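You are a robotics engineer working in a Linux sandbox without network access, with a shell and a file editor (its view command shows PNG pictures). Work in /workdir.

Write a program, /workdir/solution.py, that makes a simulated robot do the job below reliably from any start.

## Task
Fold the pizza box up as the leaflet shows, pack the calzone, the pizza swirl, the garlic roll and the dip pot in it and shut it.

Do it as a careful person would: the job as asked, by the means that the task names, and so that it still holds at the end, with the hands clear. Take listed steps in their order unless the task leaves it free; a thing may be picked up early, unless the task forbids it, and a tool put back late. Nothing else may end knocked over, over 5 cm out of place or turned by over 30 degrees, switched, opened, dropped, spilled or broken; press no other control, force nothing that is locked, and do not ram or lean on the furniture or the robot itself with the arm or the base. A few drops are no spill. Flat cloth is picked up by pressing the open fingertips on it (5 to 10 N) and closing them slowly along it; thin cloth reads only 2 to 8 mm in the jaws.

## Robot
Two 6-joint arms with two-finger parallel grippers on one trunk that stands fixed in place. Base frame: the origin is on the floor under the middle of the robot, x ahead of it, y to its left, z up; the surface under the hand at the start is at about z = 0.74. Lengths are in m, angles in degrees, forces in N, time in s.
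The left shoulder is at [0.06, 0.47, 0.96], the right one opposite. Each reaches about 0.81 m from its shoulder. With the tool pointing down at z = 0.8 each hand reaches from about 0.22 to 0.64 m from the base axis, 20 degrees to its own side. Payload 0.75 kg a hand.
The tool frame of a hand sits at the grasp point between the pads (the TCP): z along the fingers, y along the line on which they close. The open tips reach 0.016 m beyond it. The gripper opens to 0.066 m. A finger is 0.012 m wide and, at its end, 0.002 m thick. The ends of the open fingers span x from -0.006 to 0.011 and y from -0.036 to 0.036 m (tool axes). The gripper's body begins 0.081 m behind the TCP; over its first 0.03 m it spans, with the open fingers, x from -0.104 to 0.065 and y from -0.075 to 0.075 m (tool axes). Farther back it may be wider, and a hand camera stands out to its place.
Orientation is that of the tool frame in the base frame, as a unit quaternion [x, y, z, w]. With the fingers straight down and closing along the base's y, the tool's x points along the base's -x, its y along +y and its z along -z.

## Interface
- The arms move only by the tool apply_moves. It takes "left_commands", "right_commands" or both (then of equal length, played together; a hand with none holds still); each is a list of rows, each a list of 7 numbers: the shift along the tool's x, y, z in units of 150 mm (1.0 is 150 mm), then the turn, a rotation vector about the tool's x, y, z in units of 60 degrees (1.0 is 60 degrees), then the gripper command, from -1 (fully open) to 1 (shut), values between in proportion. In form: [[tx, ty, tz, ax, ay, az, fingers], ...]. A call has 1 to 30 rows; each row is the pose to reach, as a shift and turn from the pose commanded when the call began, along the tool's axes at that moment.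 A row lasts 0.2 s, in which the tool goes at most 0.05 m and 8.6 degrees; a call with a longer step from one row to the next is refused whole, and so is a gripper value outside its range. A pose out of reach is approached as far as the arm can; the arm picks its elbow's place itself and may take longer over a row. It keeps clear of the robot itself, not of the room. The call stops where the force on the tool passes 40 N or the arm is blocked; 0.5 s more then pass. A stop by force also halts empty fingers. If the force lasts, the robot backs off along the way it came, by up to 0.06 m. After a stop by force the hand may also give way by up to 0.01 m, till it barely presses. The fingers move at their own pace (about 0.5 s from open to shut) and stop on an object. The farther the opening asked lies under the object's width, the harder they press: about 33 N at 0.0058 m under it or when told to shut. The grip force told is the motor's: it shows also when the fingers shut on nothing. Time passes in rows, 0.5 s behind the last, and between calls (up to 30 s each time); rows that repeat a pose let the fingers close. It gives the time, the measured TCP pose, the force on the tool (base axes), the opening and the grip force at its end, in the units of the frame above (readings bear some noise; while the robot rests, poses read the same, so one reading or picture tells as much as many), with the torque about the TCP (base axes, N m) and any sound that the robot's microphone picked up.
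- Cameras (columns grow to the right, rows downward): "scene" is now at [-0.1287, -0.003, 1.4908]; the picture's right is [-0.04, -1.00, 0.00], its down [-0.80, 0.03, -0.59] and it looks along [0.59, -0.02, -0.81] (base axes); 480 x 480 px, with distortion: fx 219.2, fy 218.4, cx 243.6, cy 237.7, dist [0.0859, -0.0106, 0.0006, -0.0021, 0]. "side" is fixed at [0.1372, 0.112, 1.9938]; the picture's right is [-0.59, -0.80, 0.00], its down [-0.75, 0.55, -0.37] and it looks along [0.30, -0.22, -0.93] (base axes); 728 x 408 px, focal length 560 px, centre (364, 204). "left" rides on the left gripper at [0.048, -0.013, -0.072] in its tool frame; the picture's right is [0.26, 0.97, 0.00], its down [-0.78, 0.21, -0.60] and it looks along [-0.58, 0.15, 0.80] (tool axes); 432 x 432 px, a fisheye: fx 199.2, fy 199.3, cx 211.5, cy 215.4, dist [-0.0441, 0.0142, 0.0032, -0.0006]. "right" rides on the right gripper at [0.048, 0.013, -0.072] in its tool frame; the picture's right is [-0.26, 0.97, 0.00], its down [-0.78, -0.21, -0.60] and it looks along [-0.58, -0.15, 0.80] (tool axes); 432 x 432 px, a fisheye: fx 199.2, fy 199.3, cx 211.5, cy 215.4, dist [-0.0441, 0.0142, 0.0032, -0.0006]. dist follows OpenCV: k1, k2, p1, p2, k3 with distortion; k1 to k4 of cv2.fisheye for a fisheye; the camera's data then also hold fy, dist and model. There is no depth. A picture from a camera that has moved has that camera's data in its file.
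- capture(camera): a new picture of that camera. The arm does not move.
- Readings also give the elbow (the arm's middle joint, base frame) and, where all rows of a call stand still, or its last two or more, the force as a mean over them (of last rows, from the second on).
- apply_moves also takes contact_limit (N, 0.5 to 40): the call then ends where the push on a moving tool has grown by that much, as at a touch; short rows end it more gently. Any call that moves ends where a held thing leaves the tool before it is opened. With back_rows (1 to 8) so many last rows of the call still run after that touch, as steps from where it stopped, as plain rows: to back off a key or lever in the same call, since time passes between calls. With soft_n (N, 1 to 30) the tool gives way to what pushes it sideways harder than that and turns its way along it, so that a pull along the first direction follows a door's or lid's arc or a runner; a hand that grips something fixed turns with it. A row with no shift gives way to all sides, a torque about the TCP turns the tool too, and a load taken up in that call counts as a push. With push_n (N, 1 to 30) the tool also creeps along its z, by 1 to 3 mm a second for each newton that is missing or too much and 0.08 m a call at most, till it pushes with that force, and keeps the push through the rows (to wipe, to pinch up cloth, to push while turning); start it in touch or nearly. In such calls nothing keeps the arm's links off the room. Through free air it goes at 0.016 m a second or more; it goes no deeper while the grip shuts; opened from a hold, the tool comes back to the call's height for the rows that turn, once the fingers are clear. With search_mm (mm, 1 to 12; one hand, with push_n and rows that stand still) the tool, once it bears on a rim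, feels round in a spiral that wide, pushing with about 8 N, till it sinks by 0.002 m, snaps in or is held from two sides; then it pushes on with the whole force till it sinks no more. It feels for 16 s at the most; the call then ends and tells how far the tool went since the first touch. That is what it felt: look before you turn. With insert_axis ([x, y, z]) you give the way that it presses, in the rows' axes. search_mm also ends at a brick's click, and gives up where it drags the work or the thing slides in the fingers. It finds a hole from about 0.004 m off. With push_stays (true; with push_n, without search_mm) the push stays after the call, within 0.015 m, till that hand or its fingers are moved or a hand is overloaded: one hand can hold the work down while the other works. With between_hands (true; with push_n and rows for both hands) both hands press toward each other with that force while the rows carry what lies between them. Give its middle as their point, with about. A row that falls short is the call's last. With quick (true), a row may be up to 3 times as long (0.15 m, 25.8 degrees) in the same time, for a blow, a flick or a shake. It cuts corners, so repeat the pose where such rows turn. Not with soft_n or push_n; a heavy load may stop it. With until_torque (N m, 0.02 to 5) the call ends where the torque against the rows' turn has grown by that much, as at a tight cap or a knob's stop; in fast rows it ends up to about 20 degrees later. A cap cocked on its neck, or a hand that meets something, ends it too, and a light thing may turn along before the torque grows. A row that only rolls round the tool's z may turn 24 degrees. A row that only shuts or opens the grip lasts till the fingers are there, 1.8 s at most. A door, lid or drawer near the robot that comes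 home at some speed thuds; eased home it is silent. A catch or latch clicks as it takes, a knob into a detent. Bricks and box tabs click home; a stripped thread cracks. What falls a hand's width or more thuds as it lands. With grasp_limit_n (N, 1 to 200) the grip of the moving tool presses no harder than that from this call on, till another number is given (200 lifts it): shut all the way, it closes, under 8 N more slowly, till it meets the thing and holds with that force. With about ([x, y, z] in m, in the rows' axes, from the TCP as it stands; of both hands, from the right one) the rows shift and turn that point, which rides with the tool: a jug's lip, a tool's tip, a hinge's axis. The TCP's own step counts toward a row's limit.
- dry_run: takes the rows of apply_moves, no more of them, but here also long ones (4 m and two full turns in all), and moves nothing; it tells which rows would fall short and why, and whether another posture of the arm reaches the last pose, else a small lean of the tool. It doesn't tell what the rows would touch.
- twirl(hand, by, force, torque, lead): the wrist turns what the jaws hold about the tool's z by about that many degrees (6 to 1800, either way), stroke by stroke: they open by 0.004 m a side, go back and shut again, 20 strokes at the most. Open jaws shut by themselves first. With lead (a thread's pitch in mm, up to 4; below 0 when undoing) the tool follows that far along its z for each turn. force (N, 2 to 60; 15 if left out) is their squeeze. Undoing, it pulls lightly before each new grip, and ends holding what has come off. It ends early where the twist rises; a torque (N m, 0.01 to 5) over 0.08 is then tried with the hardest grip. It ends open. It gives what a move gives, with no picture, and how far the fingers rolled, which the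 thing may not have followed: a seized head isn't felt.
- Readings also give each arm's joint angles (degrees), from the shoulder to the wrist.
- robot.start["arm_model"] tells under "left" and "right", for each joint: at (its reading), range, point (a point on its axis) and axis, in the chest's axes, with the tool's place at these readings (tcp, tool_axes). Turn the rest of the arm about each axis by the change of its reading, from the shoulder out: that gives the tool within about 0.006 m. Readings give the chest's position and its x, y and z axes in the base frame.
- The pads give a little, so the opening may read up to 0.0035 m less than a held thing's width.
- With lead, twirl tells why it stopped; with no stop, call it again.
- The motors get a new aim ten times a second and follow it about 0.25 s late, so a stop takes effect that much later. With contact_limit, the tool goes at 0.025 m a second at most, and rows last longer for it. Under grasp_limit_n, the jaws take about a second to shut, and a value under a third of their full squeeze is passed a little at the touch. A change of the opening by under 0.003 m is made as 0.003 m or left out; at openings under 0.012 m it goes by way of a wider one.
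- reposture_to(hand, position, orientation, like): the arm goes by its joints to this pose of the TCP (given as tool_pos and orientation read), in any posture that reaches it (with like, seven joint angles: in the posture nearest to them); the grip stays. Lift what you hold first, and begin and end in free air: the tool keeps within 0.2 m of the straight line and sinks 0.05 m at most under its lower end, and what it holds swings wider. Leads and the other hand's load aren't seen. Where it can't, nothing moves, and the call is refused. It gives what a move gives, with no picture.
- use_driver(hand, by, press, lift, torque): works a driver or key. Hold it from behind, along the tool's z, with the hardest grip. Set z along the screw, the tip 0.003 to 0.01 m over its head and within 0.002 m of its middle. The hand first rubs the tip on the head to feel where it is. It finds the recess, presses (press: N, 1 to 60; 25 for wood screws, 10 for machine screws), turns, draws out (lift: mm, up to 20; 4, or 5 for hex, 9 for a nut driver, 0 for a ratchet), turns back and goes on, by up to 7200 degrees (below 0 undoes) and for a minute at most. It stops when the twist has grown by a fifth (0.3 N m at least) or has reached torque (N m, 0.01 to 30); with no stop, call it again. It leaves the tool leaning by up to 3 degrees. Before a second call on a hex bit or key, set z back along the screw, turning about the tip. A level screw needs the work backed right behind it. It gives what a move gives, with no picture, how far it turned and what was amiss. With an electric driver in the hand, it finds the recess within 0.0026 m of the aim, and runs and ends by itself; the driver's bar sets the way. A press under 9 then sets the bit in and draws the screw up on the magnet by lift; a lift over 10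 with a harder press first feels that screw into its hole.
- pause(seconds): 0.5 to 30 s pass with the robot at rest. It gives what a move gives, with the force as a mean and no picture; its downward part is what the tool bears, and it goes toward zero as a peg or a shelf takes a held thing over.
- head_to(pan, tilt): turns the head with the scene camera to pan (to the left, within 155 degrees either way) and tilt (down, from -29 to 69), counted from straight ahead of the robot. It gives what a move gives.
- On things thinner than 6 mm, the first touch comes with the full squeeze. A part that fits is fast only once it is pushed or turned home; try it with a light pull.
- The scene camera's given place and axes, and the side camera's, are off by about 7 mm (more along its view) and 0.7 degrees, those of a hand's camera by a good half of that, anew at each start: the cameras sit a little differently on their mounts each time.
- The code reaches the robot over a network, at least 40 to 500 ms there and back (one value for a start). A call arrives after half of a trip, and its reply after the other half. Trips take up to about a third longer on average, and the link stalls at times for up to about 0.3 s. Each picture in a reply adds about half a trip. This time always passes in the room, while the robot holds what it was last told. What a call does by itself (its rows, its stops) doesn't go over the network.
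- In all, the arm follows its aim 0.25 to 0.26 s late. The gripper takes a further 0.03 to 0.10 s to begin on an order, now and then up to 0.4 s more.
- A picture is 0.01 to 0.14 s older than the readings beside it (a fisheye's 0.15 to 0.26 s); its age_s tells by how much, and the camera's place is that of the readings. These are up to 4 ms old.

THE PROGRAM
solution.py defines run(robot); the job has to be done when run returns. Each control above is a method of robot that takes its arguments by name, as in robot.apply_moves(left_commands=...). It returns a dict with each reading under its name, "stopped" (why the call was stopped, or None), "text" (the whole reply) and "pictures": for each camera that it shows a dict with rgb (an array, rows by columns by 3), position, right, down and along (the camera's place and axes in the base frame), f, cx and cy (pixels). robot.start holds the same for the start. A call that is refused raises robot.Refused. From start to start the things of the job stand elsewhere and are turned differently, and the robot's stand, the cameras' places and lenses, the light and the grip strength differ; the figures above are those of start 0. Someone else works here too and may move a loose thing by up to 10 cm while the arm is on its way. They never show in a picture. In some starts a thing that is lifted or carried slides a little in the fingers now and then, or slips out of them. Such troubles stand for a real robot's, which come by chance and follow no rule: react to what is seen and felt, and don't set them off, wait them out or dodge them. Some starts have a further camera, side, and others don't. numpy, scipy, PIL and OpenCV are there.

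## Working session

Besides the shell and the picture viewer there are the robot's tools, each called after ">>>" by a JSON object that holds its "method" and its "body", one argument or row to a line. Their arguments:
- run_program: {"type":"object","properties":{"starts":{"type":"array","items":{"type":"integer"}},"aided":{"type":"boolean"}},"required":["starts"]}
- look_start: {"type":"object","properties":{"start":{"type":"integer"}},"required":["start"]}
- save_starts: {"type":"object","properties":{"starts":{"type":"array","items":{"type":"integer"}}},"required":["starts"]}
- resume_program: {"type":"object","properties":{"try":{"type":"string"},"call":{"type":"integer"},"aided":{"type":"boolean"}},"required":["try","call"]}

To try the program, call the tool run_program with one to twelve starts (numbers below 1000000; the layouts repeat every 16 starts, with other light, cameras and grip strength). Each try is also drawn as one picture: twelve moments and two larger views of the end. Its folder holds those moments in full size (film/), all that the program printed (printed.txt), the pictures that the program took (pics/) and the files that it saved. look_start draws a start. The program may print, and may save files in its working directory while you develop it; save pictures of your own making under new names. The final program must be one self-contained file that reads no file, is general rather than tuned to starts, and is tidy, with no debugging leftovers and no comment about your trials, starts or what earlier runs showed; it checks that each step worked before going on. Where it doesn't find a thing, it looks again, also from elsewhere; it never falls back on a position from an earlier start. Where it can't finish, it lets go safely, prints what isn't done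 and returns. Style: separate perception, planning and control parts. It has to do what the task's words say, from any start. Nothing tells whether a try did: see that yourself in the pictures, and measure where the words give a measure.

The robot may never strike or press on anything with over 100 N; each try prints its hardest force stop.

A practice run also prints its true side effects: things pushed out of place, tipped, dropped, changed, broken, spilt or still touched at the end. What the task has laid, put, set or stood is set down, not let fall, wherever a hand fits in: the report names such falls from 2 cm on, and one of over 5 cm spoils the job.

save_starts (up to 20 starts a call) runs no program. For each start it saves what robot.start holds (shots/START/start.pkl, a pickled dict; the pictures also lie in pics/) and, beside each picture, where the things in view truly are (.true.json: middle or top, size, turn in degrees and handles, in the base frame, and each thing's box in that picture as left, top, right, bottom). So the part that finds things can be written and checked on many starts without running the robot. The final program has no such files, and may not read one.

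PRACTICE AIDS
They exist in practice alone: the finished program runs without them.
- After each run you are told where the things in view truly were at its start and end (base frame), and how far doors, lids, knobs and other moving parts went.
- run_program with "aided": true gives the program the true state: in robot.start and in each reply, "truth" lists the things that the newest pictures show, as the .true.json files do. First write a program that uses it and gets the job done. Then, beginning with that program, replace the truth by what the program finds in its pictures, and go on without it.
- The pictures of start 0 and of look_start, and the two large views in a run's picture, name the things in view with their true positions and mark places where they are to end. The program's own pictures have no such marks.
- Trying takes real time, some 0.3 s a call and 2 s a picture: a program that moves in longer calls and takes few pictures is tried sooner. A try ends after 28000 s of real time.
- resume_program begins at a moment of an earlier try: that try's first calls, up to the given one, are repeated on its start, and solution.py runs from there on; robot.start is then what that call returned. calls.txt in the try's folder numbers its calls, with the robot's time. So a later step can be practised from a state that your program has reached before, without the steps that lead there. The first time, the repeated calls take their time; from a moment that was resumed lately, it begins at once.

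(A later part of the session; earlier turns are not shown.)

```bash
cd /workdir; sed -n 1,330p src/job.py
```

```text
from control import *

# ---------------------------------------------------------------------------
# Control: moving about, looking, and shifting the box
# ---------------------------------------------------------------------------


class Workplace:
    """The two arms, what is known of the room and the box, and the moves that every step needs."""

    def __init__(self, robot):
        self.robot = robot
        self.arms = self.left, self.right = Arm(robot, "left"), Arm(robot, "right")
        self.box = self.room = self.planner = self.eye = None
        self.food = {}

    def parking(self, arm):
        return Aim.tip_at(np.array([330, 490 * np.sign(arm.shoulder[1]), TABLE + 280]), DOWN, OPEN)

    def scene(self):
        picture = self.robot.capture(camera="scene")["pictures"]["scene"]
        return View(picture, self.eye or stated_frame(picture))

    def discover(self):
        """Find the blank and the room with the scene camera."""
        for pan, tilt in ((-12, 54), (0, 48), (-25, 58)):
            self.robot.head_to(pan=pan, tilt=tilt)
            self.eye = None
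            view = self.scene()
            self.box = find_blank(view)
            count, share = support(self.box, [view])
            if count > 150 and share > 0.6:
                self.room = survey(view, self.box)
                self.planner = Planner(self.room, [arm.shoulder for arm in self.arms])
                return view
        raise Failure("the flat box is not in sight")

    def prepare(self):
        """Survey the table, and calibrate the arms and the cameras on the flat blank."""
        for arm in self.arms:
            self.park(arm)
        for _ in range(3):
            self.discover()
            shots = []
            for arm in self.arms:
                shots.append([])
                for aim in calibration_poses(arm, self.box, self.room):
                    self.travel(arm, aim)
                    arm.learn()
                    shots[-1].append(arm.shoot())
                self.park(arm)
            view = self.scene()
            if norm(find_blank(view).place - self.box.place) > 4:
                continue
            fits, blank, agreeing = calibrate(shots, self.box)
            if agreeing >= 0.7:
                for arm, fit in zip(self.arms, fits):
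                    arm.calibrate(*fit)
                view.frame = blank.frame @ self.box.frame.inverse() @ view.frame
                resect(view, blank, [10] * 3 + [0.7] * 3)
                self.box, self.eye = blank, view.frame
                self.room = self.planner.room = survey(view, blank)
                return
        raise Failure("the cameras' pictures of the blank do not agree")

    def travel(self, arm, aim):
        """Fly to an aim, by way of higher points where the direct way is not clear."""
        def raised(end, height):
            return end.shifted(Z * max(0, TABLE + height - end.frame.p[2])).opened(aim.width)

        needed, best = min(25, self.planner.headroom([arm.aim, aim], self.box).min() - 5), (-np.inf, None)
        routes = [[]] + [[raised(arm.aim, height), raised(aim, height)] for height in (140, 210, 290)]
        for route in routes + [[route[0], self.parking(arm).opened(aim.width), route[1]] for route in routes[1:]]:
            path, angles = [], [arm.wanted]
            for point in route + [aim]:
                leg = arm.flight(point, angles[-1])
                if leg is None:
                    break
                path, angles = path + leg[0], angles + leg[1]
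            else:
                best = max(best, (self.planner.headroom(path, self.box).min(), (path, angles[1:])), key=lambda way: way[0])
                if best[0] >= needed:
                    break
        if best[0] < min(needed, 0):
            raise Failure(f"the {arm.name} arm has no clear way to {np.round(aim.frame.p)}")
        arm.play(*best[1], 0)
        arm.realign()

    def park(self, arm):
        if self.planner is None:
            arm.fly(self.parking(arm))
        elif norm(arm.aim.frame.p - self.parking(arm).frame.p) > 30:
            self.travel(arm, self.parking(arm))

    def withdraw(self, arm):
        """Let go of whatever the hand holds or presses, and back out along the fingers."""
        arm.engaged = False
        if norm(arm.aim.frame.p - self.parking(arm).frame.p) < 30:
            return
        arm.restart(arm.aim.width, arm.commanded)
        with suppress(Failure):
            arm.move(arm.aim.opened(min(OPEN, arm.width + 16) if arm.width > 1 else 0), hold=3)
        for way in ([arm.aim.backed(30), arm.aim.backed(60).shifted(Z * 30)], [arm.aim.shifted(Z * 70)]):
            with suppress(Failure):
                return arm.move(*way)

    def clear(self):
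        """Both hands off the work and out of the scene camera's way."""
        for arm in self.arms:
            self.withdraw(arm)
        for arm in self.arms:
            with suppress(Failure):
                self.park(arm)

    def look(self, views):
        """Update the box from pictures; where it is not in them, find it from the head and fail."""
        found = track(self.box, views) or track(self.box, views, wide=True)
        if found is None:
            self.clear()
            self.box = track(replace(self.box, unsure={}), [self.scene()], wide=True) or self.box
            raise Failure("the box is not where it was")
        self.box = found

    def make_way(self, arm):
        for other in self.arms:
            if other is not arm and not other.engaged:
                self.park(other)

    def inspect(self, name):
        """See from above how far a crease is folded, if that is not known."""
        if name in self.box.unsure:
            self.make_way(self.right)
            views = []
            for aim in overviews(self.right, self.box, name):
                self.travel(self.right, aim)
                views.append(self.right.view())
            self.look(views)

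    def approach(self, arm, kind, name=None, work=None, hover=lambda plan: plan.hover()):
        """Get the box to a place that suits a manoeuvre and the hand over it; the manoeuvre, from a fresh look."""
        work = [(kind, name)] if work is None else work
        for _ in range(5):
            self.station(work)
            self.make_way(arm)
            self.travel(arm, hover(self.planner.manoeuvre(kind, name, self.box)))
            arm.learn()
            before = self.box
            self.look([arm.view()])
            if norm((self.box.place - before.place) * [1, 1, 3]) < 45 and self.better_place(work) is None:
                return self.planner.manoeuvre(kind, name, self.box)
        raise Failure("the box does not stay where it is needed")

    def handles(self):
        return [name for name in ("near side", "far side") if self.box.angles[name] > 65]

    def better_place(self, work, held=False):
        """The box at a place that suits the work clearly better than its own, if that leaves little margin."""
        margin = self.planner.rate(work, self.box, self.box.place[None])[0] if work else np.inf
        if margin < (Planner.AMPLE if held else 12):
            goal, best = self.planner.best_place(work, self.box, held or bool(self.handles()))
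            if best > margin + (3 if held else 7):
                return goal
        return None

    def station(self, work):
        """Move the box if the work cannot well be done where it is."""
        goal = self.better_place(work)
        if goal is None:
            return
        self.unhold()
        if self.handles():
            ends = np.array([self.box.place, goal.place])
            name = max(self.handles(), key=lambda name: self.planner.margins(Straddle, name, self.box, ends).min(1).max())
            self.carry(self.approach(self.right, Straddle, name, work=[]), goal)
            self.right.move(self.right.aim.shifted(-Z * 3))
            self.unpinch()
        else:
            self.slide(self.approach(self.right, Slide, work=[]), Slide(goal, 0))

    def carry(self, grip, goal):
        """Take the box by a side and draw it to a place."""
        self.pinch(grip, 20, 0)
        self.right.reach(self.right.aim.shifted(Z * 3), type(grip)(goal, grip.option, grip.name).gripping(90, 20).shifted(Z * 3))
        self.box = goal

    def slide(self, start, goal):
        arm = self.right
        arm.reach(start.aim().shifted(Z * 8))
        arm.move(start.aim(), start.aim(18), step=3, hold=3)
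        arm.move(goal.aim(18), step=8, hold=2)
        arm.move(goal.aim(), goal.aim().shifted(Z * 5), goal.hover())
        self.box = goal.box

    def pinch(self, grip, depth, lean):
        """Take a raised flap between the right hand's fingers, bringing it in line with them."""
        arm, angle, radius = self.right, self.box.angles[grip.name], grip.length - depth

        def around(angle, play):
            return grip.on_flap(angle, radius, lean, CARD + depth * sin(abs(90 + lean - angle)) + play, -1)

        wide = around(angle, 20)
        wide = wide.shifted(-10 * grip.outer * wide.frame.R[:, 1])
        arm.reach(wide.backed(depth + 15))
        arm.reach(wide, step=12)
        arm.move(*[around(a, 4) for a in np.linspace(angle, 90 + lean, 5)], around(90 + lean, 0).opened(0),
                 hold=4, grasp_limit_n=200)
        if arm.sensed("finger_force") < 15:
            arm.grip(14, 3)
            arm.grip(0, 5)
        self.check_pinch()
        arm.engaged = True

    def check_pinch(self):
        if not 0.8 < self.right.width < 7:
            raise Failure("the right hand does not hold the card")

    def unpinch(self):
        self.right.move(self.right.aim.opened(24), hold=4)
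        self.right.move(self.right.aim.backed(60))
        self.right.engaged = False

    def hold(self, aim, press):
        """Keep the box in place with the left hand's shut fingers."""
        self.travel(self.left, aim.shifted(Z * 80))
        self.left.reach(aim.shifted(Z * 8))
        self.left.move(aim, aim.pushing(-Z * press), step=3, hold=2)
        self.left.engaged = True

    def unhold(self):
        if self.left.engaged:
            self.left.move(self.left.aim.shifted(Z * 3), self.left.aim.shifted(Z * 80))
            self.left.engaged = False


# ---------------------------------------------------------------------------
# Control: the steps of the job
# ---------------------------------------------------------------------------

EARS = ("near back ear", "far back ear", "near front ear", "far front ear")
FRONT = {"front wall": (0, 99), "curl": (0, 96)}
LID = {"back wall": (0, 96), "lid": (0, 96), "flap": (20, 120)}


class Job(Workplace):
    """Each step looks at what is there, does what is still missing and looks again."""

    def lever(self, plan):
        """With the inner fingertip as the pivot, draw the flap's edge up along the outer finger."""
        arm, angle = self.right, self.box.angles[plan.name]
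        self.box, low = self.box.loosened({plan.name: (max(angle - 6, 0), min(angle + 54, 100))}), angle < 12
        reach = plan.length * cos(angle) + CARD / 2 * sin(angle)
        inside = min(18, OPEN - 4 - reach)
        width, floor = reach + inside + 4, plan.length + 1 if low else 20
        lean, press, share = -atan2(CARD, width) if low else -1.5, 22, 0.3 * low
        arm.reach(plan.standing(inside, lean, width, 12 + plan.length * sin(angle)))
        arm.reach(plan.standing(inside, lean, width, 6), step=10)
        arm.move(plan.standing(inside, lean, width), plan.standing(inside, lean, width, -1, press, 0, share), step=3, hold=3)
        press *= np.clip(28 / max(arm.force[2], 1), 0.9, 1.6)
        arm.move(replace(plan.standing(inside, lean, width, -1, press, 4, share), width=floor), hold=5, grasp_limit_n=11)
        inside, grip = min(inside, -plan.crease.inverse()(arm.tip(-plan.outer))[0]), 11
        with suppress(Failure):
            for lean in np.arange(0, 28.1, 2.5 if low else 4):
                arm.move(replace(plan.standing(inside, lean, arm.width, -1, press, 4), width=floor),
                         swing=1.3 if low else 2, hold=0, grasp_limit_n=grip)
                press += np.clip(1.4 * min(24 - arm.force[2], 29 - norm(arm.force)), -8, 14)
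                inside, grip = inside + 0.6, float(np.clip(0.8 * arm.force[2], grip, 18))
                if arm.width < floor + 0.7:
                    press = min(press, 16)
                    if low:
                        break
            arm.wait(3)
        lean, width = max(lean - 2, 0), min(OPEN, max(arm.width + 14, 50))
        with suppress(Failure):
            arm.move(plan.standing(inside, lean, arm.width, 1), hold=0)
        with suppress(Failure):
            arm.move(plan.standing(inside, lean, width, 2), plan.standing(inside, lean / 2, width, 8), step=4, hold=0)
        arm.move(plan.standing(inside, 0, width, 15 + plan.length), hold=0)

    def overfold(self, name, seconds):
        arm = self.right
        self.approach(arm, Straddle, name, [])
        goal = self.better_place([(Overfold, name)], held=True) or self.box
        plan = self.planner.manoeuvre(Overfold, name, goal)
        grip = Overfold(self.box, plan.option, name)
        self.travel(arm, grip.hover())
        end = name.split()[0]
        nearby = {f"{end} front ear": (-60, 15), f"{end} back ear": (-60, 15), f"{end} wing": (0, 21)}
        self.box = self.box.loosened({name: (40, 106)} | (nearby if name.endswith("side") else {}))
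        self.pinch(grip, plan.DEPTH, -8)
        arm.move(plan.gripping(85, plan.DEPTH))
        self.box = self.box.at(goal.place)
        self.check_pinch()
        arm.move(*plan.way())
        arm.wait(seconds)
        arm.move(*plan.way()[::-1])
        self.box = self.box.folded(**{name: 88}).loosened({name: (61, 106)})
        self.unpinch()

    def prise(self, name):
        """Lever a flap up until the fingers can take it."""
        for enough in [52] * 7 + [44] * 4:
            self.inspect(name)
            if self.box.angles[name] >= enough:
                return
            self.lever(self.approach(self.right, Lever, name))
        raise Failure(f"the {name} does not come up")

    def fold_up(self, name):
        """Fold a side or a wing so that it stays upright."""
        for enough in (84, 84, 80, 76):
            self.prise(name)
            if self.box.angles[name] >= enough:
                return
            self.overfold(name, 30 if name.endswith("side") else 20)
        raise Failure(f"the {name} does not stay upright")

    def turn_ear(self, name):
        arm = self.right
        for enough in (76, 76, 70, 65):
            work = [(Ear, other) for other in (EARS[:3] if name in EARS[:3] else [name])]
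            self.station(work)
            anchor = Ear(self.box, 0, name).hold()
            if not self.left.engaged or norm(anchor.frame.p - self.left.aim.frame.p) > 25:
                self.unhold()
                self.hold(self.approach(self.left, Ear, name, work=work, hover=lambda plan: plan.hold().shifted(Z * 90)).hold(), 10)
            self.box = self.box.loosened({name: (-60, 111)})
            plan = self.approach(arm, Ear, name, [], lambda plan: self.ear_hover(plan, self.ear_roll(plan)))
            start, roll = self.box.angles[name], self.ear_roll(plan)
            if start >= enough:
                return
```

```bash
cd /workdir; sed -n 330,640p src/job.py
```

```text
                return
            twist, flip = roll % 180, roll - roll % 180
            self.travel(arm, self.ear_hover(plan, roll))
            arm.reach(plan.aim(start, 24, roll).shifted(Z * 24))
            arm.reach(plan.aim(start, 24, roll), step=12)
            arm.move(*[plan.aim(start + twist * s, 24 - 16 * s, roll - twist * s) for s in (0.25, 0.5, 0.75, 1)],
                     plan.aim(start + twist, 0, flip), hold=4, grasp_limit_n=200)
            self.check_pinch()
            arm.move(*[plan.aim(a, 0, flip, 2) for a in np.linspace(start + twist, plan.goal, 28)[1:]], swing=8)
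            arm.wait(4)
            arm.move(*[plan.aim(a, 0, flip) for a in np.linspace(plan.goal, 84, 12)[1:]], swing=8)
            self.box = self.box.folded(**{name: 84})
            self.unpinch()
        raise Failure(f"the {name} does not stay turned in")

    def ear_hover(self, plan, roll):
        return plan.aim(self.box.angles[plan.name], 24, roll).shifted(Z * 85)

    def ear_roll(self, plan):
        """The way round, and the twist at the start, with which the wrist can follow an ear all the way."""
        arm, start = self.right, self.box.angles[plan.name]
        for roll in (0, 180, 15, 195, 30, 210):
            q = arm.posture(plan.aim(start, 0, roll).frame)
            way = [plan.aim(a, 0, roll - roll % 180) for a in np.arange(start + roll % 180, plan.goal + 5, 10)]
            if q is not None and abs(q[5]) < 172 and arm.solve(way, q):
                return roll
        raise Failure(f"the wrist cannot follow the {plan.name}")

    def front_closed(self):
        return self.box.angles["front wall"] > 80 and self.box.angle("curl") > 80

    def scoop(self, plan, held):
        """Crease the front wall, so that it stays off the table."""
        left, right = self.arms
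        right.move(held.shifted(Z * plan.LIFT), step=12)
        self.check_pinch()
        before, under, onward = plan.way()
        left.reach(before.shifted(Z * 70), before, step=20)
        left.move(under, step=10)
        right.move(held, held.pushing(-Z * 8), step=10, hold=2)
        left.move(onward, step=8)
        self.push_front(plan, 50, 42)
        left.wait(6)
        left.move(plan.behind(65), plan.behind(40), plan.behind(40).backed(80), step=15)

    def push_front(self, plan, start, tilt):
        for wall in np.linspace(start, 90, 4):
            self.left.move(plan.behind(wall, tilt), step=6)
            self.left.settle(1, 2.5)

    def roll_over(self, plan):
        """Roll the inner wall over the ears and squeeze it up to the front wall."""
        arm, angles = self.left, self.box.angles
        keys, wall, curl = plan.KEYS, angles["front wall"], angles["wall top"] + angles["inner wall"]
        if curl > 55:
            self.travel(arm, plan.behind(wall - 10, 48).backed(70))
            arm.reach(plan.behind(wall - 10, 48).backed(20))
            self.push_front(plan, wall - 10, 48)
            keys = [key for key in keys if key[1] >= np.clip(curl - 15, 70, 140)]
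        else:
            arm.reach(plan.entry().shifted(Z * 70), plan.entry())
        for key in keys:
            arm.move(plan.aim(*key), step=6, swing=3, grasp_limit_n=200)
            arm.settle(1, 2.5)
        self.squeeze(arm, Seat(self.box, 0))

    def squeeze(self, arm, plan):
        """Close the inner wall up, then draw it down and ease the grip, so that the tabs sink into their slots."""
        self.box = self.box.loosened(FRONT)
        arm.move(plan.around(35), step=5)
        arm.settle(3, 2.5)
        shut = plan.around(9).opened(0)
        arm.move(plan.around(22), shut.pushing(-Z * 4), step=3, hold=8, grasp_limit_n=200)
        for _ in range(4):
            if arm.width > 9.5:
                arm.wait(5)
        arm.move(shut.shifted(-Z * 2).pushing(-Z * 16), hold=15)
        arm.move(shut.shifted(-Z * 2).pushing(-Z * 8), hold=20, grasp_limit_n=8)
        if arm.width < 13:
            self.box = self.box.folded(front_wall=90, wall_top=78, inner_wall=101, **{ear: 90 for ear in EARS[2:]})
        arm.move(shut.opened(30 if self.front_closed() else OPEN), hold=4, grasp_limit_n=200)
        arm.move(arm.aim.shifted(Z * 100))

    def seat_tabs(self, plan):
        """Press on the rolled wall, harder and harder, until both tabs have clicked; failing that, squeeze it again."""
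        arm, seat = self.right, plan.on_top()
        self.travel(arm, seat.shifted(Z * 60))
        arm.reach(seat.shifted(Z * 7))
        for press in (10, 16, 22, 28):
            if not self.tabs_home() and norm(arm.force) < 26 and arm.tip()[2] > TABLE + 42:
                arm.move(seat.pushing(-Z * press), step=4, hold=4)
        arm.move(seat, seat.shifted(Z * 60), step=15)
        if not self.tabs_home():
            self.travel(arm, plan.around(35, 100).shifted(self.box.frame.R[:, 1] * 8))
            arm.reach(plan.around(35, 60).shifted(self.box.frame.R[:, 1] * 8))
            arm.move(plan.around(35, 30).shifted(self.box.frame.R[:, 1] * 8), step=10)
            self.squeeze(arm, plan)

    def tabs_home(self):
        return self.left.clicks + self.right.clicks >= 2

    def fold_front(self):
        """Raise the front wall, roll the inner wall over the ears and press its tabs home."""
        left, right = self.arms
        self.unhold()
        for _ in range(9):
            if self.tabs_home():
                self.box = self.box.folded(front_wall=90, wall_top=82, inner_wall=97)
                return
            self.inspect("front wall")
            if self.front_closed():
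                self.seat_tabs(self.approach(right, Seat))
                continue
            grip = self.approach(right, Handle, "near side")
            kind = Scoop if self.box.angles["front wall"] < 33 else RollOver
            self.carry(grip, self.better_place([(kind, None)], held=True) or self.box)
            held = Handle(self.box).held()
            right.move(held, held.pushing(-Z * 8), hold=2)
            self.check_pinch()
            plan = self.approach(left, kind, work=[])
            self.box = self.box.loosened(FRONT)
            if kind is Scoop:
                self.scoop(plan, held)
            else:
                self.roll_over(plan)
            self.unpinch()
        raise Failure("the front wall's tabs do not click home")

    def lift_lid(self):
        """Crease the back wall, the lid and the flap, and leave the lid standing open."""
        arm, work = self.right, [(LidLift, None)]
        self.prise("flap")
        plan = self.approach(self.left, LidLift, work=work, hover=lambda plan: plan.hold().shifted(Z * 120))
        self.hold(plan.hold(), 12)
        self.approach(arm, Straddle, "flap", [])
        plan = LidLift(self.box, 0)
        self.pinch(Straddle(self.box, 0, "flap"), plan.DEPTH, -15)
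        self.box = self.box.loosened(LID)
        for before, key in zip(plan.KEYS, plan.KEYS[1:]):
            arm.move(*[plan.aim(*step) for step in np.linspace(before, key, 9)[1:]])
            self.check_pinch()
            if key in plan.DWELL:
                arm.wait(10)
        self.box = self.box.folded(back_wall=42, lid=14, flap=74, **{ear: 90 for ear in EARS[:2]})
        self.box = self.box.loosened({"back wall": (21, 66), "lid": (3, 39), "flap": (56, 98)})
        self.unpinch()
        self.unhold()
        self.park(arm)

    def see_food(self, view, middle, reach):
        """Update where the food lies; the pieces that the view shows."""
        seen = find_foods(view, self.room, middle, reach, self.food)
        self.food |= seen
        return seen

    def seek(self, food):
        """Look for a piece of food from above the board, the box and the table round them."""
        board, box = self.room.board_frame, self.box.frame
        for point in (board([-60, 0, 0]), board([70, 0, 0]), (board.p + box.p) / 2, box([0, 40, 0]),
                      board([-150, 0, 0]), board([170, 0, 0]), board([0, 90, 0]), board([100, -130, 0])):
            self.travel(self.left, lookout(self.left, point))
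            if food in self.see_food(self.left.view(), point, 190):
                return
        raise Failure(f"the {food} is not in sight")

    def in_box(self, food):
        return np.abs(self.box.frame.inverse()(self.food[food].p)[:2]).max() < 80

    def go_over(self, food):
        """Bring the left hand over a piece of food that is seen to stay where it is; the way to take it."""
        for _ in range(6):
            if food not in self.food:
                self.seek(food)
            before = self.food[food]
            self.travel(self.left, self.planner.picking(food, self.food, self.box).hover())
            self.left.learn()
            if food not in self.see_food(self.left.view(), before.p, 130):
                self.seek(food)
            if norm(self.food[food].p - before.p) < 15:
                plan = self.planner.picking(food, self.food, self.box)
                self.travel(self.left, plan.hover())
                return plan
        raise Failure(f"the {food} does not stay where it is seen")

    def carry_food(self, plan, goal):
        """Take a piece of food to a goal, or else put it back; whether it was in the fingers all the way."""
        arm = self.left
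        arm.reach(plan.aim().backed(35))
        arm.reach(plan.aim(), step=12)
        arm.grip(0, 9, grasp_limit_n=4)
        if not self.loaded():
            return self.release()
        try:
            arm.move(plan.aim().shifted(Z * (TABLE + 67 - plan.place.p[2])).opened(0), step=15)
            return self.set_down(goal)
        except Failure:
            self.set_down(plan.aim())
            raise

    def loaded(self):
        return self.left.width > 25

    def set_down(self, goal):
        arm = self.left
        if self.loaded():
            self.travel(arm, goal.shifted(Z * 63).opened(0))
        if self.loaded():
            arm.reach(goal.shifted(Z * 11).opened(0), step=15)
            arm.reach(goal.opened(0), step=6)
        return self.release()

    def release(self):
        """Open the left hand a little and raise it; whether it held anything."""
        arm, held = self.left, self.loaded()
        arm.grip(min(arm.width + 11, OPEN) if held else 50)
        arm.move(arm.aim.shifted(Z * 25), arm.aim.shifted(Z * 80), step=15)
        return held

    def pack(self, food):
        """Bring a piece of food to its slot; one that lies off its slot in the box is moved if the fingers fit round it."""
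        for attempt in range(6):
            slots = self.approach(self.left, Packing, work=[(Packing, None), (Closing, None)])
            self.see_food(self.left.view(), self.box.frame.p, 110)
            if food not in self.food:
                self.seek(food)
            if self.in_box(food) and (attempt > 3 or norm(self.food[food].p - slots.slot(food).p) < 22
                                      or self.planner.picking(food, self.food, self.box).margin < 0):
                return
            plan = self.go_over(food)
            del self.food[food]
            if self.carry_food(plan, slots.aim(food, plan.hold)):
                self.food[food] = slots.slot(food)
        raise Failure(f"the {food} does not get into the box")

    def shut(self):
        left, right = self.arms
        plan = self.approach(left, Closing)
        wall, lid = self.box.angles["back wall"], self.box.angles["lid"]
        forward = self.box.frame.R[:, 1]
        self.hold(plan.hold(), 12)
        way = [plan.on_lid(angle, lid) for angle in np.linspace(wall, 90, 9)]
        self.travel(right, way[0].shifted(-forward * 70 + Z * 40))
        right.reach(way[0].shifted(-forward * 40))
        right.move(*way, *[plan.on_lid(90, angle) for angle in np.linspace(lid, 45, 5)[1:]])
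        left.move(left.aim.shifted(Z * 4), left.aim.shifted(forward * 60 + Z * 60))
        left.engaged = False
        right.move(*[plan.on_lid(90, angle) for angle in (52, 60, 68)])
        right.rest()
        self.box = self.box.folded(back_wall=90, lid=67).loosened({"lid": (55, 79), "flap": (53, 98)})
        left.reach(plan.corner(69, 74, 8, 62).shifted(forward * 40 + Z * 70))
        self.look([left.view()])
        plan = Closing(self.box, 0)
        corner = plan.corner(self.box.angles["lid"] + 2, 74, 8, 62)
        left.reach(corner.shifted(forward * 3 + Z * 15))
        left.reach(corner, step=6)
        left.rest()
        right.move(right.aim.shifted(Z * 10 - forward * 10), plan.backstop(30, 40), plan.backstop(20))
        right.reach(plan.backstop(1), step=10)
        right.rest()
        for key in plan.TUCK:
            left.reach(plan.corner(*key), step=4, swing=3, hold=2)
        left.move(plan.corner(83, 90, 10, 45), plan.corner(84, 90, 8, 62), step=4, swing=3, hold=2)
        left.reach(plan.corner(90, 90, 8, 62), step=6, swing=3, hold=3)
        right.move(plan.backstop(25), plan.backstop(25, 100))
        left.move(left.aim.shifted(Z * 100))
        self.box = self.box.folded(lid=90, flap=88).loosened({"lid": (50, 98)})
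        self.look([left.view()])
        if self.box.angles["lid"] < 85:
            raise Failure("the lid does not stay shut")

    def steps(self):
        yield "survey the table", self.prepare
        for name in ("far side", "near side"):
            yield f"fold up the {name}", partial(self.fold_up, name)
        for name in EARS:
            yield f"turn in the {name}", partial(self.turn_ear, name)
        yield "lock the front wall", self.fold_front
        for name in ("far wing", "near wing"):
            yield f"fold the {name}", partial(self.fold_up, name)
        yield "raise the lid", self.lift_lid
        for food in Packing.SLOTS:
            yield f"pack the {food}", partial(self.pack, food)
        yield "shut the lid", self.shut

    def attempt(self, step, tries=4):
        """Do a step, clearing the hands and starting it again where it fails; the last trouble, or None."""
        for _ in range(tries):
            try:
                return step()
            except (Failure, self.robot.Refused) as error:
                trouble = error
            self.clear()
        return trouble


def run(robot):
    job = Job(robot)
    steps = list(job.steps())
    for number, (_, step) in enumerate(steps):
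        trouble = job.attempt(step)
        if trouble:
            print(f"Stopped because {trouble}. Not done: {', '.join(label for label, _ in steps[number:])}.")
            return
    job.clear()
    print("The box is folded, packed and shut.")
```

```bash
cd /workdir; sed -n 1,300p src/plans.py
```

```text
from food import *

# ---------------------------------------------------------------------------
# Planning: the tool's poses in each manoeuvre
# ---------------------------------------------------------------------------

OPEN = 66.0
DOWN = np.diag([-1.0, 1.0, -1.0])
CREASE_MOMENT = 140.0
HAND = np.array([(x, y, z) for x in (-28, 28) for y in (-75, 75) for z in (-81, -125)]
                + [(-104, y, z) for y in (-22, 22) for z in (-81, -125)]
                + [(65, y, z) for y in (-20, 20) for z in (-60, -100)]
                + [(x, y, -225) for x in (-40, 40) for y in (-40, 40)], float)


def fingertip(side=0, width=0.0):
    """The end of a finger's inner face in the tool frame; side 0 is between the two."""
    return np.array([2.5, side * width / 2, 16.0])


@dataclass
class Aim:
    """A tool frame, a jaw opening, and the wrench to exert there (about the TCP, N and N m)."""

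    frame: Frame
    width: float
    wrench: np.ndarray = field(default_factory=lambda: np.zeros(6))

    @staticmethod
    def tip_at(point, R, width, side=0, force=(0, 0, 0)):
        return Aim(Frame(R, point - R @ fingertip(side, width)), width).pushing(force, point)

    def pushing(self, force, point=None):
        lever = self.frame.R @ fingertip() if point is None else point - self.frame.p
        return replace(self, wrench=self.wrench + np.r_[force, np.cross(lever / 1000, force)])

    def shifted(self, shift):
        return Aim(self.frame.shifted(shift), self.width)

    def backed(self, distance):
        return self.shifted(-distance * self.frame.R[:, 2])

    def opened(self, width):
        return Aim(self.frame, width)

    def hull(self):
        fingers = [(2.5, side * (self.width / 2 + out), z) for side in (-1, 1) for out, z in ((2, 16), (10, -10), (18, -35), (32, -60))]
        return self.frame(np.r_[fingers, HAND])

    def way_to(self, other, step, swing):
        shift, vector = other.frame.p - self.frame.p, turn_vector(other.frame.R @ self.frame.R.T)
        count = max(1, math.ceil(norm(shift) / step), math.ceil(norm(vector) / swing))
        return [Aim(Frame(turn(vector * s) @ self.frame.R, self.frame.p + shift * s),
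                    self.width + (other.width - self.width) * s,
                    self.wrench + (other.wrench - self.wrench) * s)
                for s in np.arange(1, count + 1) / count]


def pointing(z, y):
    """Tool axes with the fingers along z, closing along y."""
    z = unit(z)
    y = unit(y - z * (y @ z))
    return np.c_[np.cross(y, z), y, z]


def leaning(box, tilt, roll=0.0):
    """The tool leaning towards the box's front; unrolled, it closes across the box with its camera below."""
    return box.frame.R @ turn(-X * tilt) @ pointing(-Z, X) @ turn(Z * roll)


class Manoeuvre:
    """The poses of one piece of work on a box; `option` is one of the ways in which it can be done."""

    OPTIONS = (0,)

    def __init__(self, box, option, name=None):
        self.box, self.option, self.name = box, option, name

    def poses(self):
        """The aims that the left and the right arm pass through."""
        return [], []

    def footing(self):
        """Points that need the table under them."""
        return []

    def states(self):
        """The shapes that the box takes on the table."""
        return [self.box]


class Slide(Manoeuvre):
    """Both open fingertips of the right hand on the base, to drag the blank."""

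    def aim(self, press=0.0):
        return Aim.tip_at(self.box.frame([0, -10, CARD]), leaning(self.box, 0, 180), OPEN, force=-Z * press)

    def hover(self):
        return self.aim().shifted(Z * 100)

    def poses(self):
        return [], [self.aim()]


class Straddle(Manoeuvre):
    """The right hand astride a crease, slanted along it: the inner finger on the parent panel's side."""

    OPTIONS = (0, 10, -10, 20, -20)

    def __init__(self, box, option, name, along=0.0):
        super().__init__(box, option, name)
        self.crease, self.length = box.crease(name) @ Frame(p=Y * along), PANELS[name].length
        self.outer = 1 if name.startswith("near") else -1

    def orientation(self, lean):
        return self.crease.R @ turn(-Y * lean) @ turn(-X * self.option) @ pointing(-Z, self.outer * X)

    def standing(self, inside, lean, width, height=0.0, press=0.0, push=0.0, share=0.0):
        """The inner fingertip on the parent panel; the outer one pushes inward and bears a share of the press."""
        point = self.crease([-inside, 0, CARD / 2 + height])
        aim = Aim.tip_at(point, self.orientation(lean), width, -self.outer, -Z * press * (1 - share))
        return aim.pushing(-push * self.crease.R[:, 0] - Z * press * share, aim.frame(fingertip(self.outer, width)))

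    def on_flap(self, angle, radius, lean, width, side, press=0.0):
        """One fingertip on its face of the flap (side 1 is the outer one)."""
        point = self.crease(turn(-Y * angle) @ [radius, 0, -side * CARD / 2])
        return Aim.tip_at(point, self.orientation(lean), width, side * self.outer, -Z * press)

    def gripping(self, angle, depth, lean=None, press=0.0):
        """The flap between the jaws; where the tool leans less than the flap, the jaws part just enough."""
        lean = angle - 90 if lean is None else lean
        gap = (depth + 5) * sin(angle - 90 - lean)
        aim = self.on_flap(angle, self.length - depth, lean, CARD + gap, 1, press)
        return aim if gap > 1 else replace(aim, width=0)

    def hover(self):
        return self.standing(18, 0, OPEN, 100)

    def poses(self):
        return [], [self.gripping(90, 20)]


class Handle(Straddle):
    """The grip that steadies the box while its front is folded: on the near side, leaning away from the left hand."""

    OPTIONS = (20,)

    def __init__(self, box, option=20, name="near side"):
        super().__init__(box, option, name, 58)

    def held(self, lift=0.0):
        return self.gripping(90, 20).shifted(Z * lift)


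class Lever(Straddle):
    """Prising a flap off the table, with the hand square to the crease."""

    OPTIONS = (0,)

    def poses(self):
        return [], [self.hover(), self.standing(18, 0, OPEN), self.standing(18, 16, 60), self.standing(18, 33, 50)]

    def footing(self):
        return [self.crease([-18, 0, 0]), self.crease([self.length + 2, 0, 0])]


class Overfold(Straddle):
    """Folding a flap far enough past upright for it to spring back to upright."""

    DEPTH, GOAL = 14.0, 146.0

    def way(self):
        return [self.gripping(angle, self.DEPTH, min(angle - 90, 50), 15 * ((angle - 85) / (self.GOAL - 85)) ** 2)
                for angle in np.linspace(90, self.GOAL, 12)]

    def poses(self):
        return [], [self.hover(), self.gripping(80, self.DEPTH)] + self.way()[1::2]

    def footing(self):
        return [self.crease([10, 0, 0])]


class Ear(Manoeuvre):
    """The upright right hand on both faces of an ear, while the left one holds the blank down."""

    def __init__(self, box, option, name):
        super().__init__(box, option, name)
        crease = box.crease(name)
        self.up = np.sign(crease.R[2, 1])
        self.hinge, self.out = crease([0, self.up * 8.5, 0]), unit(crease.R[:, 0] * [1, 1, 0])
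        self.goal = 163.0 if "front" in name else 175.0
        self.anchor = box.frame([-72 if name == "far front ear" else 72, 185, CARD])

    def aim(self, angle, width, roll=0.0, press=0.0):
        along = turn(-Z * self.up * angle) @ self.out
        R = turn(-Z * self.up * roll) @ pointing(-Z, np.cross(along, Z))
        return Aim.tip_at(self.hinge + along * (PANELS[self.name].length - 17), R, width, force=-Z * press)

    def hold(self):
        return Aim.tip_at(self.anchor, leaning(self.box, 28), 0)

    def poses(self):
        return [self.hold()], [self.aim(angle, 0) for angle in (-40, 0, 45, 90, 135, self.goal)]

    def footing(self):
        return [self.anchor]


class Scoop(Manoeuvre):
    """The lower finger of the open left hand lifts the front, while the right hand tips the box to let it under."""

    ACROSS, LIFT = -57.0, 62.0

    def finger(self, point, tilt):
        R = leaning(self.box, tilt, -90)
        return Aim.tip_at(point, R, OPEN, int(np.sign(R[:, 1] @ self.box.frame.R[:, 1])))

    def under(self, along, height):
        return self.finger(self.box.frame([self.ACROSS, along, height]), 42)

    def behind(self, wall, tilt=42):
        return self.finger(self.box.folded(front_wall=wall).placements()["front wall"]([self.ACROSS, 132.5, 0]), tilt)

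    def extent(self):
        """How far the front reaches out."""
        at, back = self.box.placements(), self.box.frame.inverse()
        return max(back(at[name]([0, end, 0]))[1] for name, end in (("wall top", 148), ("inner wall", 201)))

    def way(self):
        """In front of the edge, under it, and on up towards the front wall."""
        edge = self.extent()
        return [self.under(edge + 21, 18), self.under(edge - 27, 16), self.under(edge - 41, min(34, edge - 128))]

    def hover(self):
        return self.under(190, 110)

    def poses(self):
        left = [self.hover(), *self.way(), self.behind(45), self.behind(90)]
        return left, [Handle(self.box).held(lift) for lift in (0, self.LIFT)]


class RollOver(Scoop):
    """One left fingertip behind the front wall and the other behind the inner wall, rolling both over the ears."""

    KEYS = [(45, 14, 30, 50, 0), (60, 14, 32, 52, 20), (75, 14, 32, 52, 50), (90, 16, 32, 50, 55), (90, 45, 32, 50, 50),
            (90, 70, 32, 42), (90, 90, 33, 25), (90, 105, 34, 10), (90, 120, 35, 0), (90, 140, 37, 0)]

    def aim(self, wall, top, radius, tilt, width=None, share=1.0):
        """Without a given width, the jaws open just so far that the outer finger backs the front wall."""
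        first = min(max(top / 2, top - 10), 90)
        at = self.box.folded(front_wall=wall, wall_top=first, inner_wall=top - first).placements()
        inner, hinge = at["inner wall"]([self.ACROSS, 151.3 + radius, 0]), at["front wall"]([self.ACROSS, 96.5, 0])
        R = leaning(self.box, tilt, -90)
        side = -int(np.sign(R[:, 1] @ self.box.frame.R[:, 1]))
        across, normal = -side * R[:, 1], at["front wall"].R[:, 2]
        push = at["inner wall"].R[:, 2] * CREASE_MOMENT / (radius + 3) * share
        if width is not None:
            return Aim.tip_at(inner, R, width, side, push)
        width = (hinge - inner) @ normal / (across @ normal)
        lever = norm(inner + across * width - hinge) if tilt > 91 - wall else 46
        lack = CREASE_MOMENT * share - np.cross(inner - hinge, push) @ self.box.frame.R[:, 0]
        return Aim.tip_at(inner, R, width, side, push).pushing(normal * max(lack, 0) / lever,
                                                               hinge + at["front wall"].R[:, 1] * lever)

    def entry(self):
        return self.aim(*self.KEYS[0]).shifted(self.box.frame.R @ [0, 38, 8])

    def hover(self):
        return self.under(150, 125)

    def poses(self):
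        return [self.entry(), *[self.aim(*key) for key in self.KEYS[::2]], Seat(self.box, 0).around(10)], [Handle(self.box).held()]

    def states(self):
        return [self.box.folded(front_wall=min(self.box.angles["front wall"], 45))]


class Seat(Manoeuvre):
    """Squeezing the rolled wall until its tabs find their slots, and pressing them in from above."""

    def around(self, width, height=9.0):
        R = leaning(self.box, 0, -90)
        side = int(np.sign(R[:, 1] @ self.box.frame.R[:, 1]))
        return Aim.tip_at(self.box.frame([Scoop.ACROSS, 99, height]), R, width, side)

    def on_top(self):
        return Aim.tip_at(self.box.frame([-20, 90, 52.5]), leaning(self.box, 0, 180), 0)

    def hover(self):
        return self.around(OPEN, 130)

    def poses(self):
        return [], [self.around(10), self.on_top()]


class LidLift(Manoeuvre):
    """The right hand on the flap, creasing the back wall, the lid and the flap, while the left one holds the base."""

    DEPTH = 18.0
    KEYS = [(0, 0, 70), (30, 8, 50), (60, 8, 25), (91, 8, 5), (91, 38, -15), (88, 22, 0), (60, 16, 45), (35, 5, 129), (46, 15, 76)]
```

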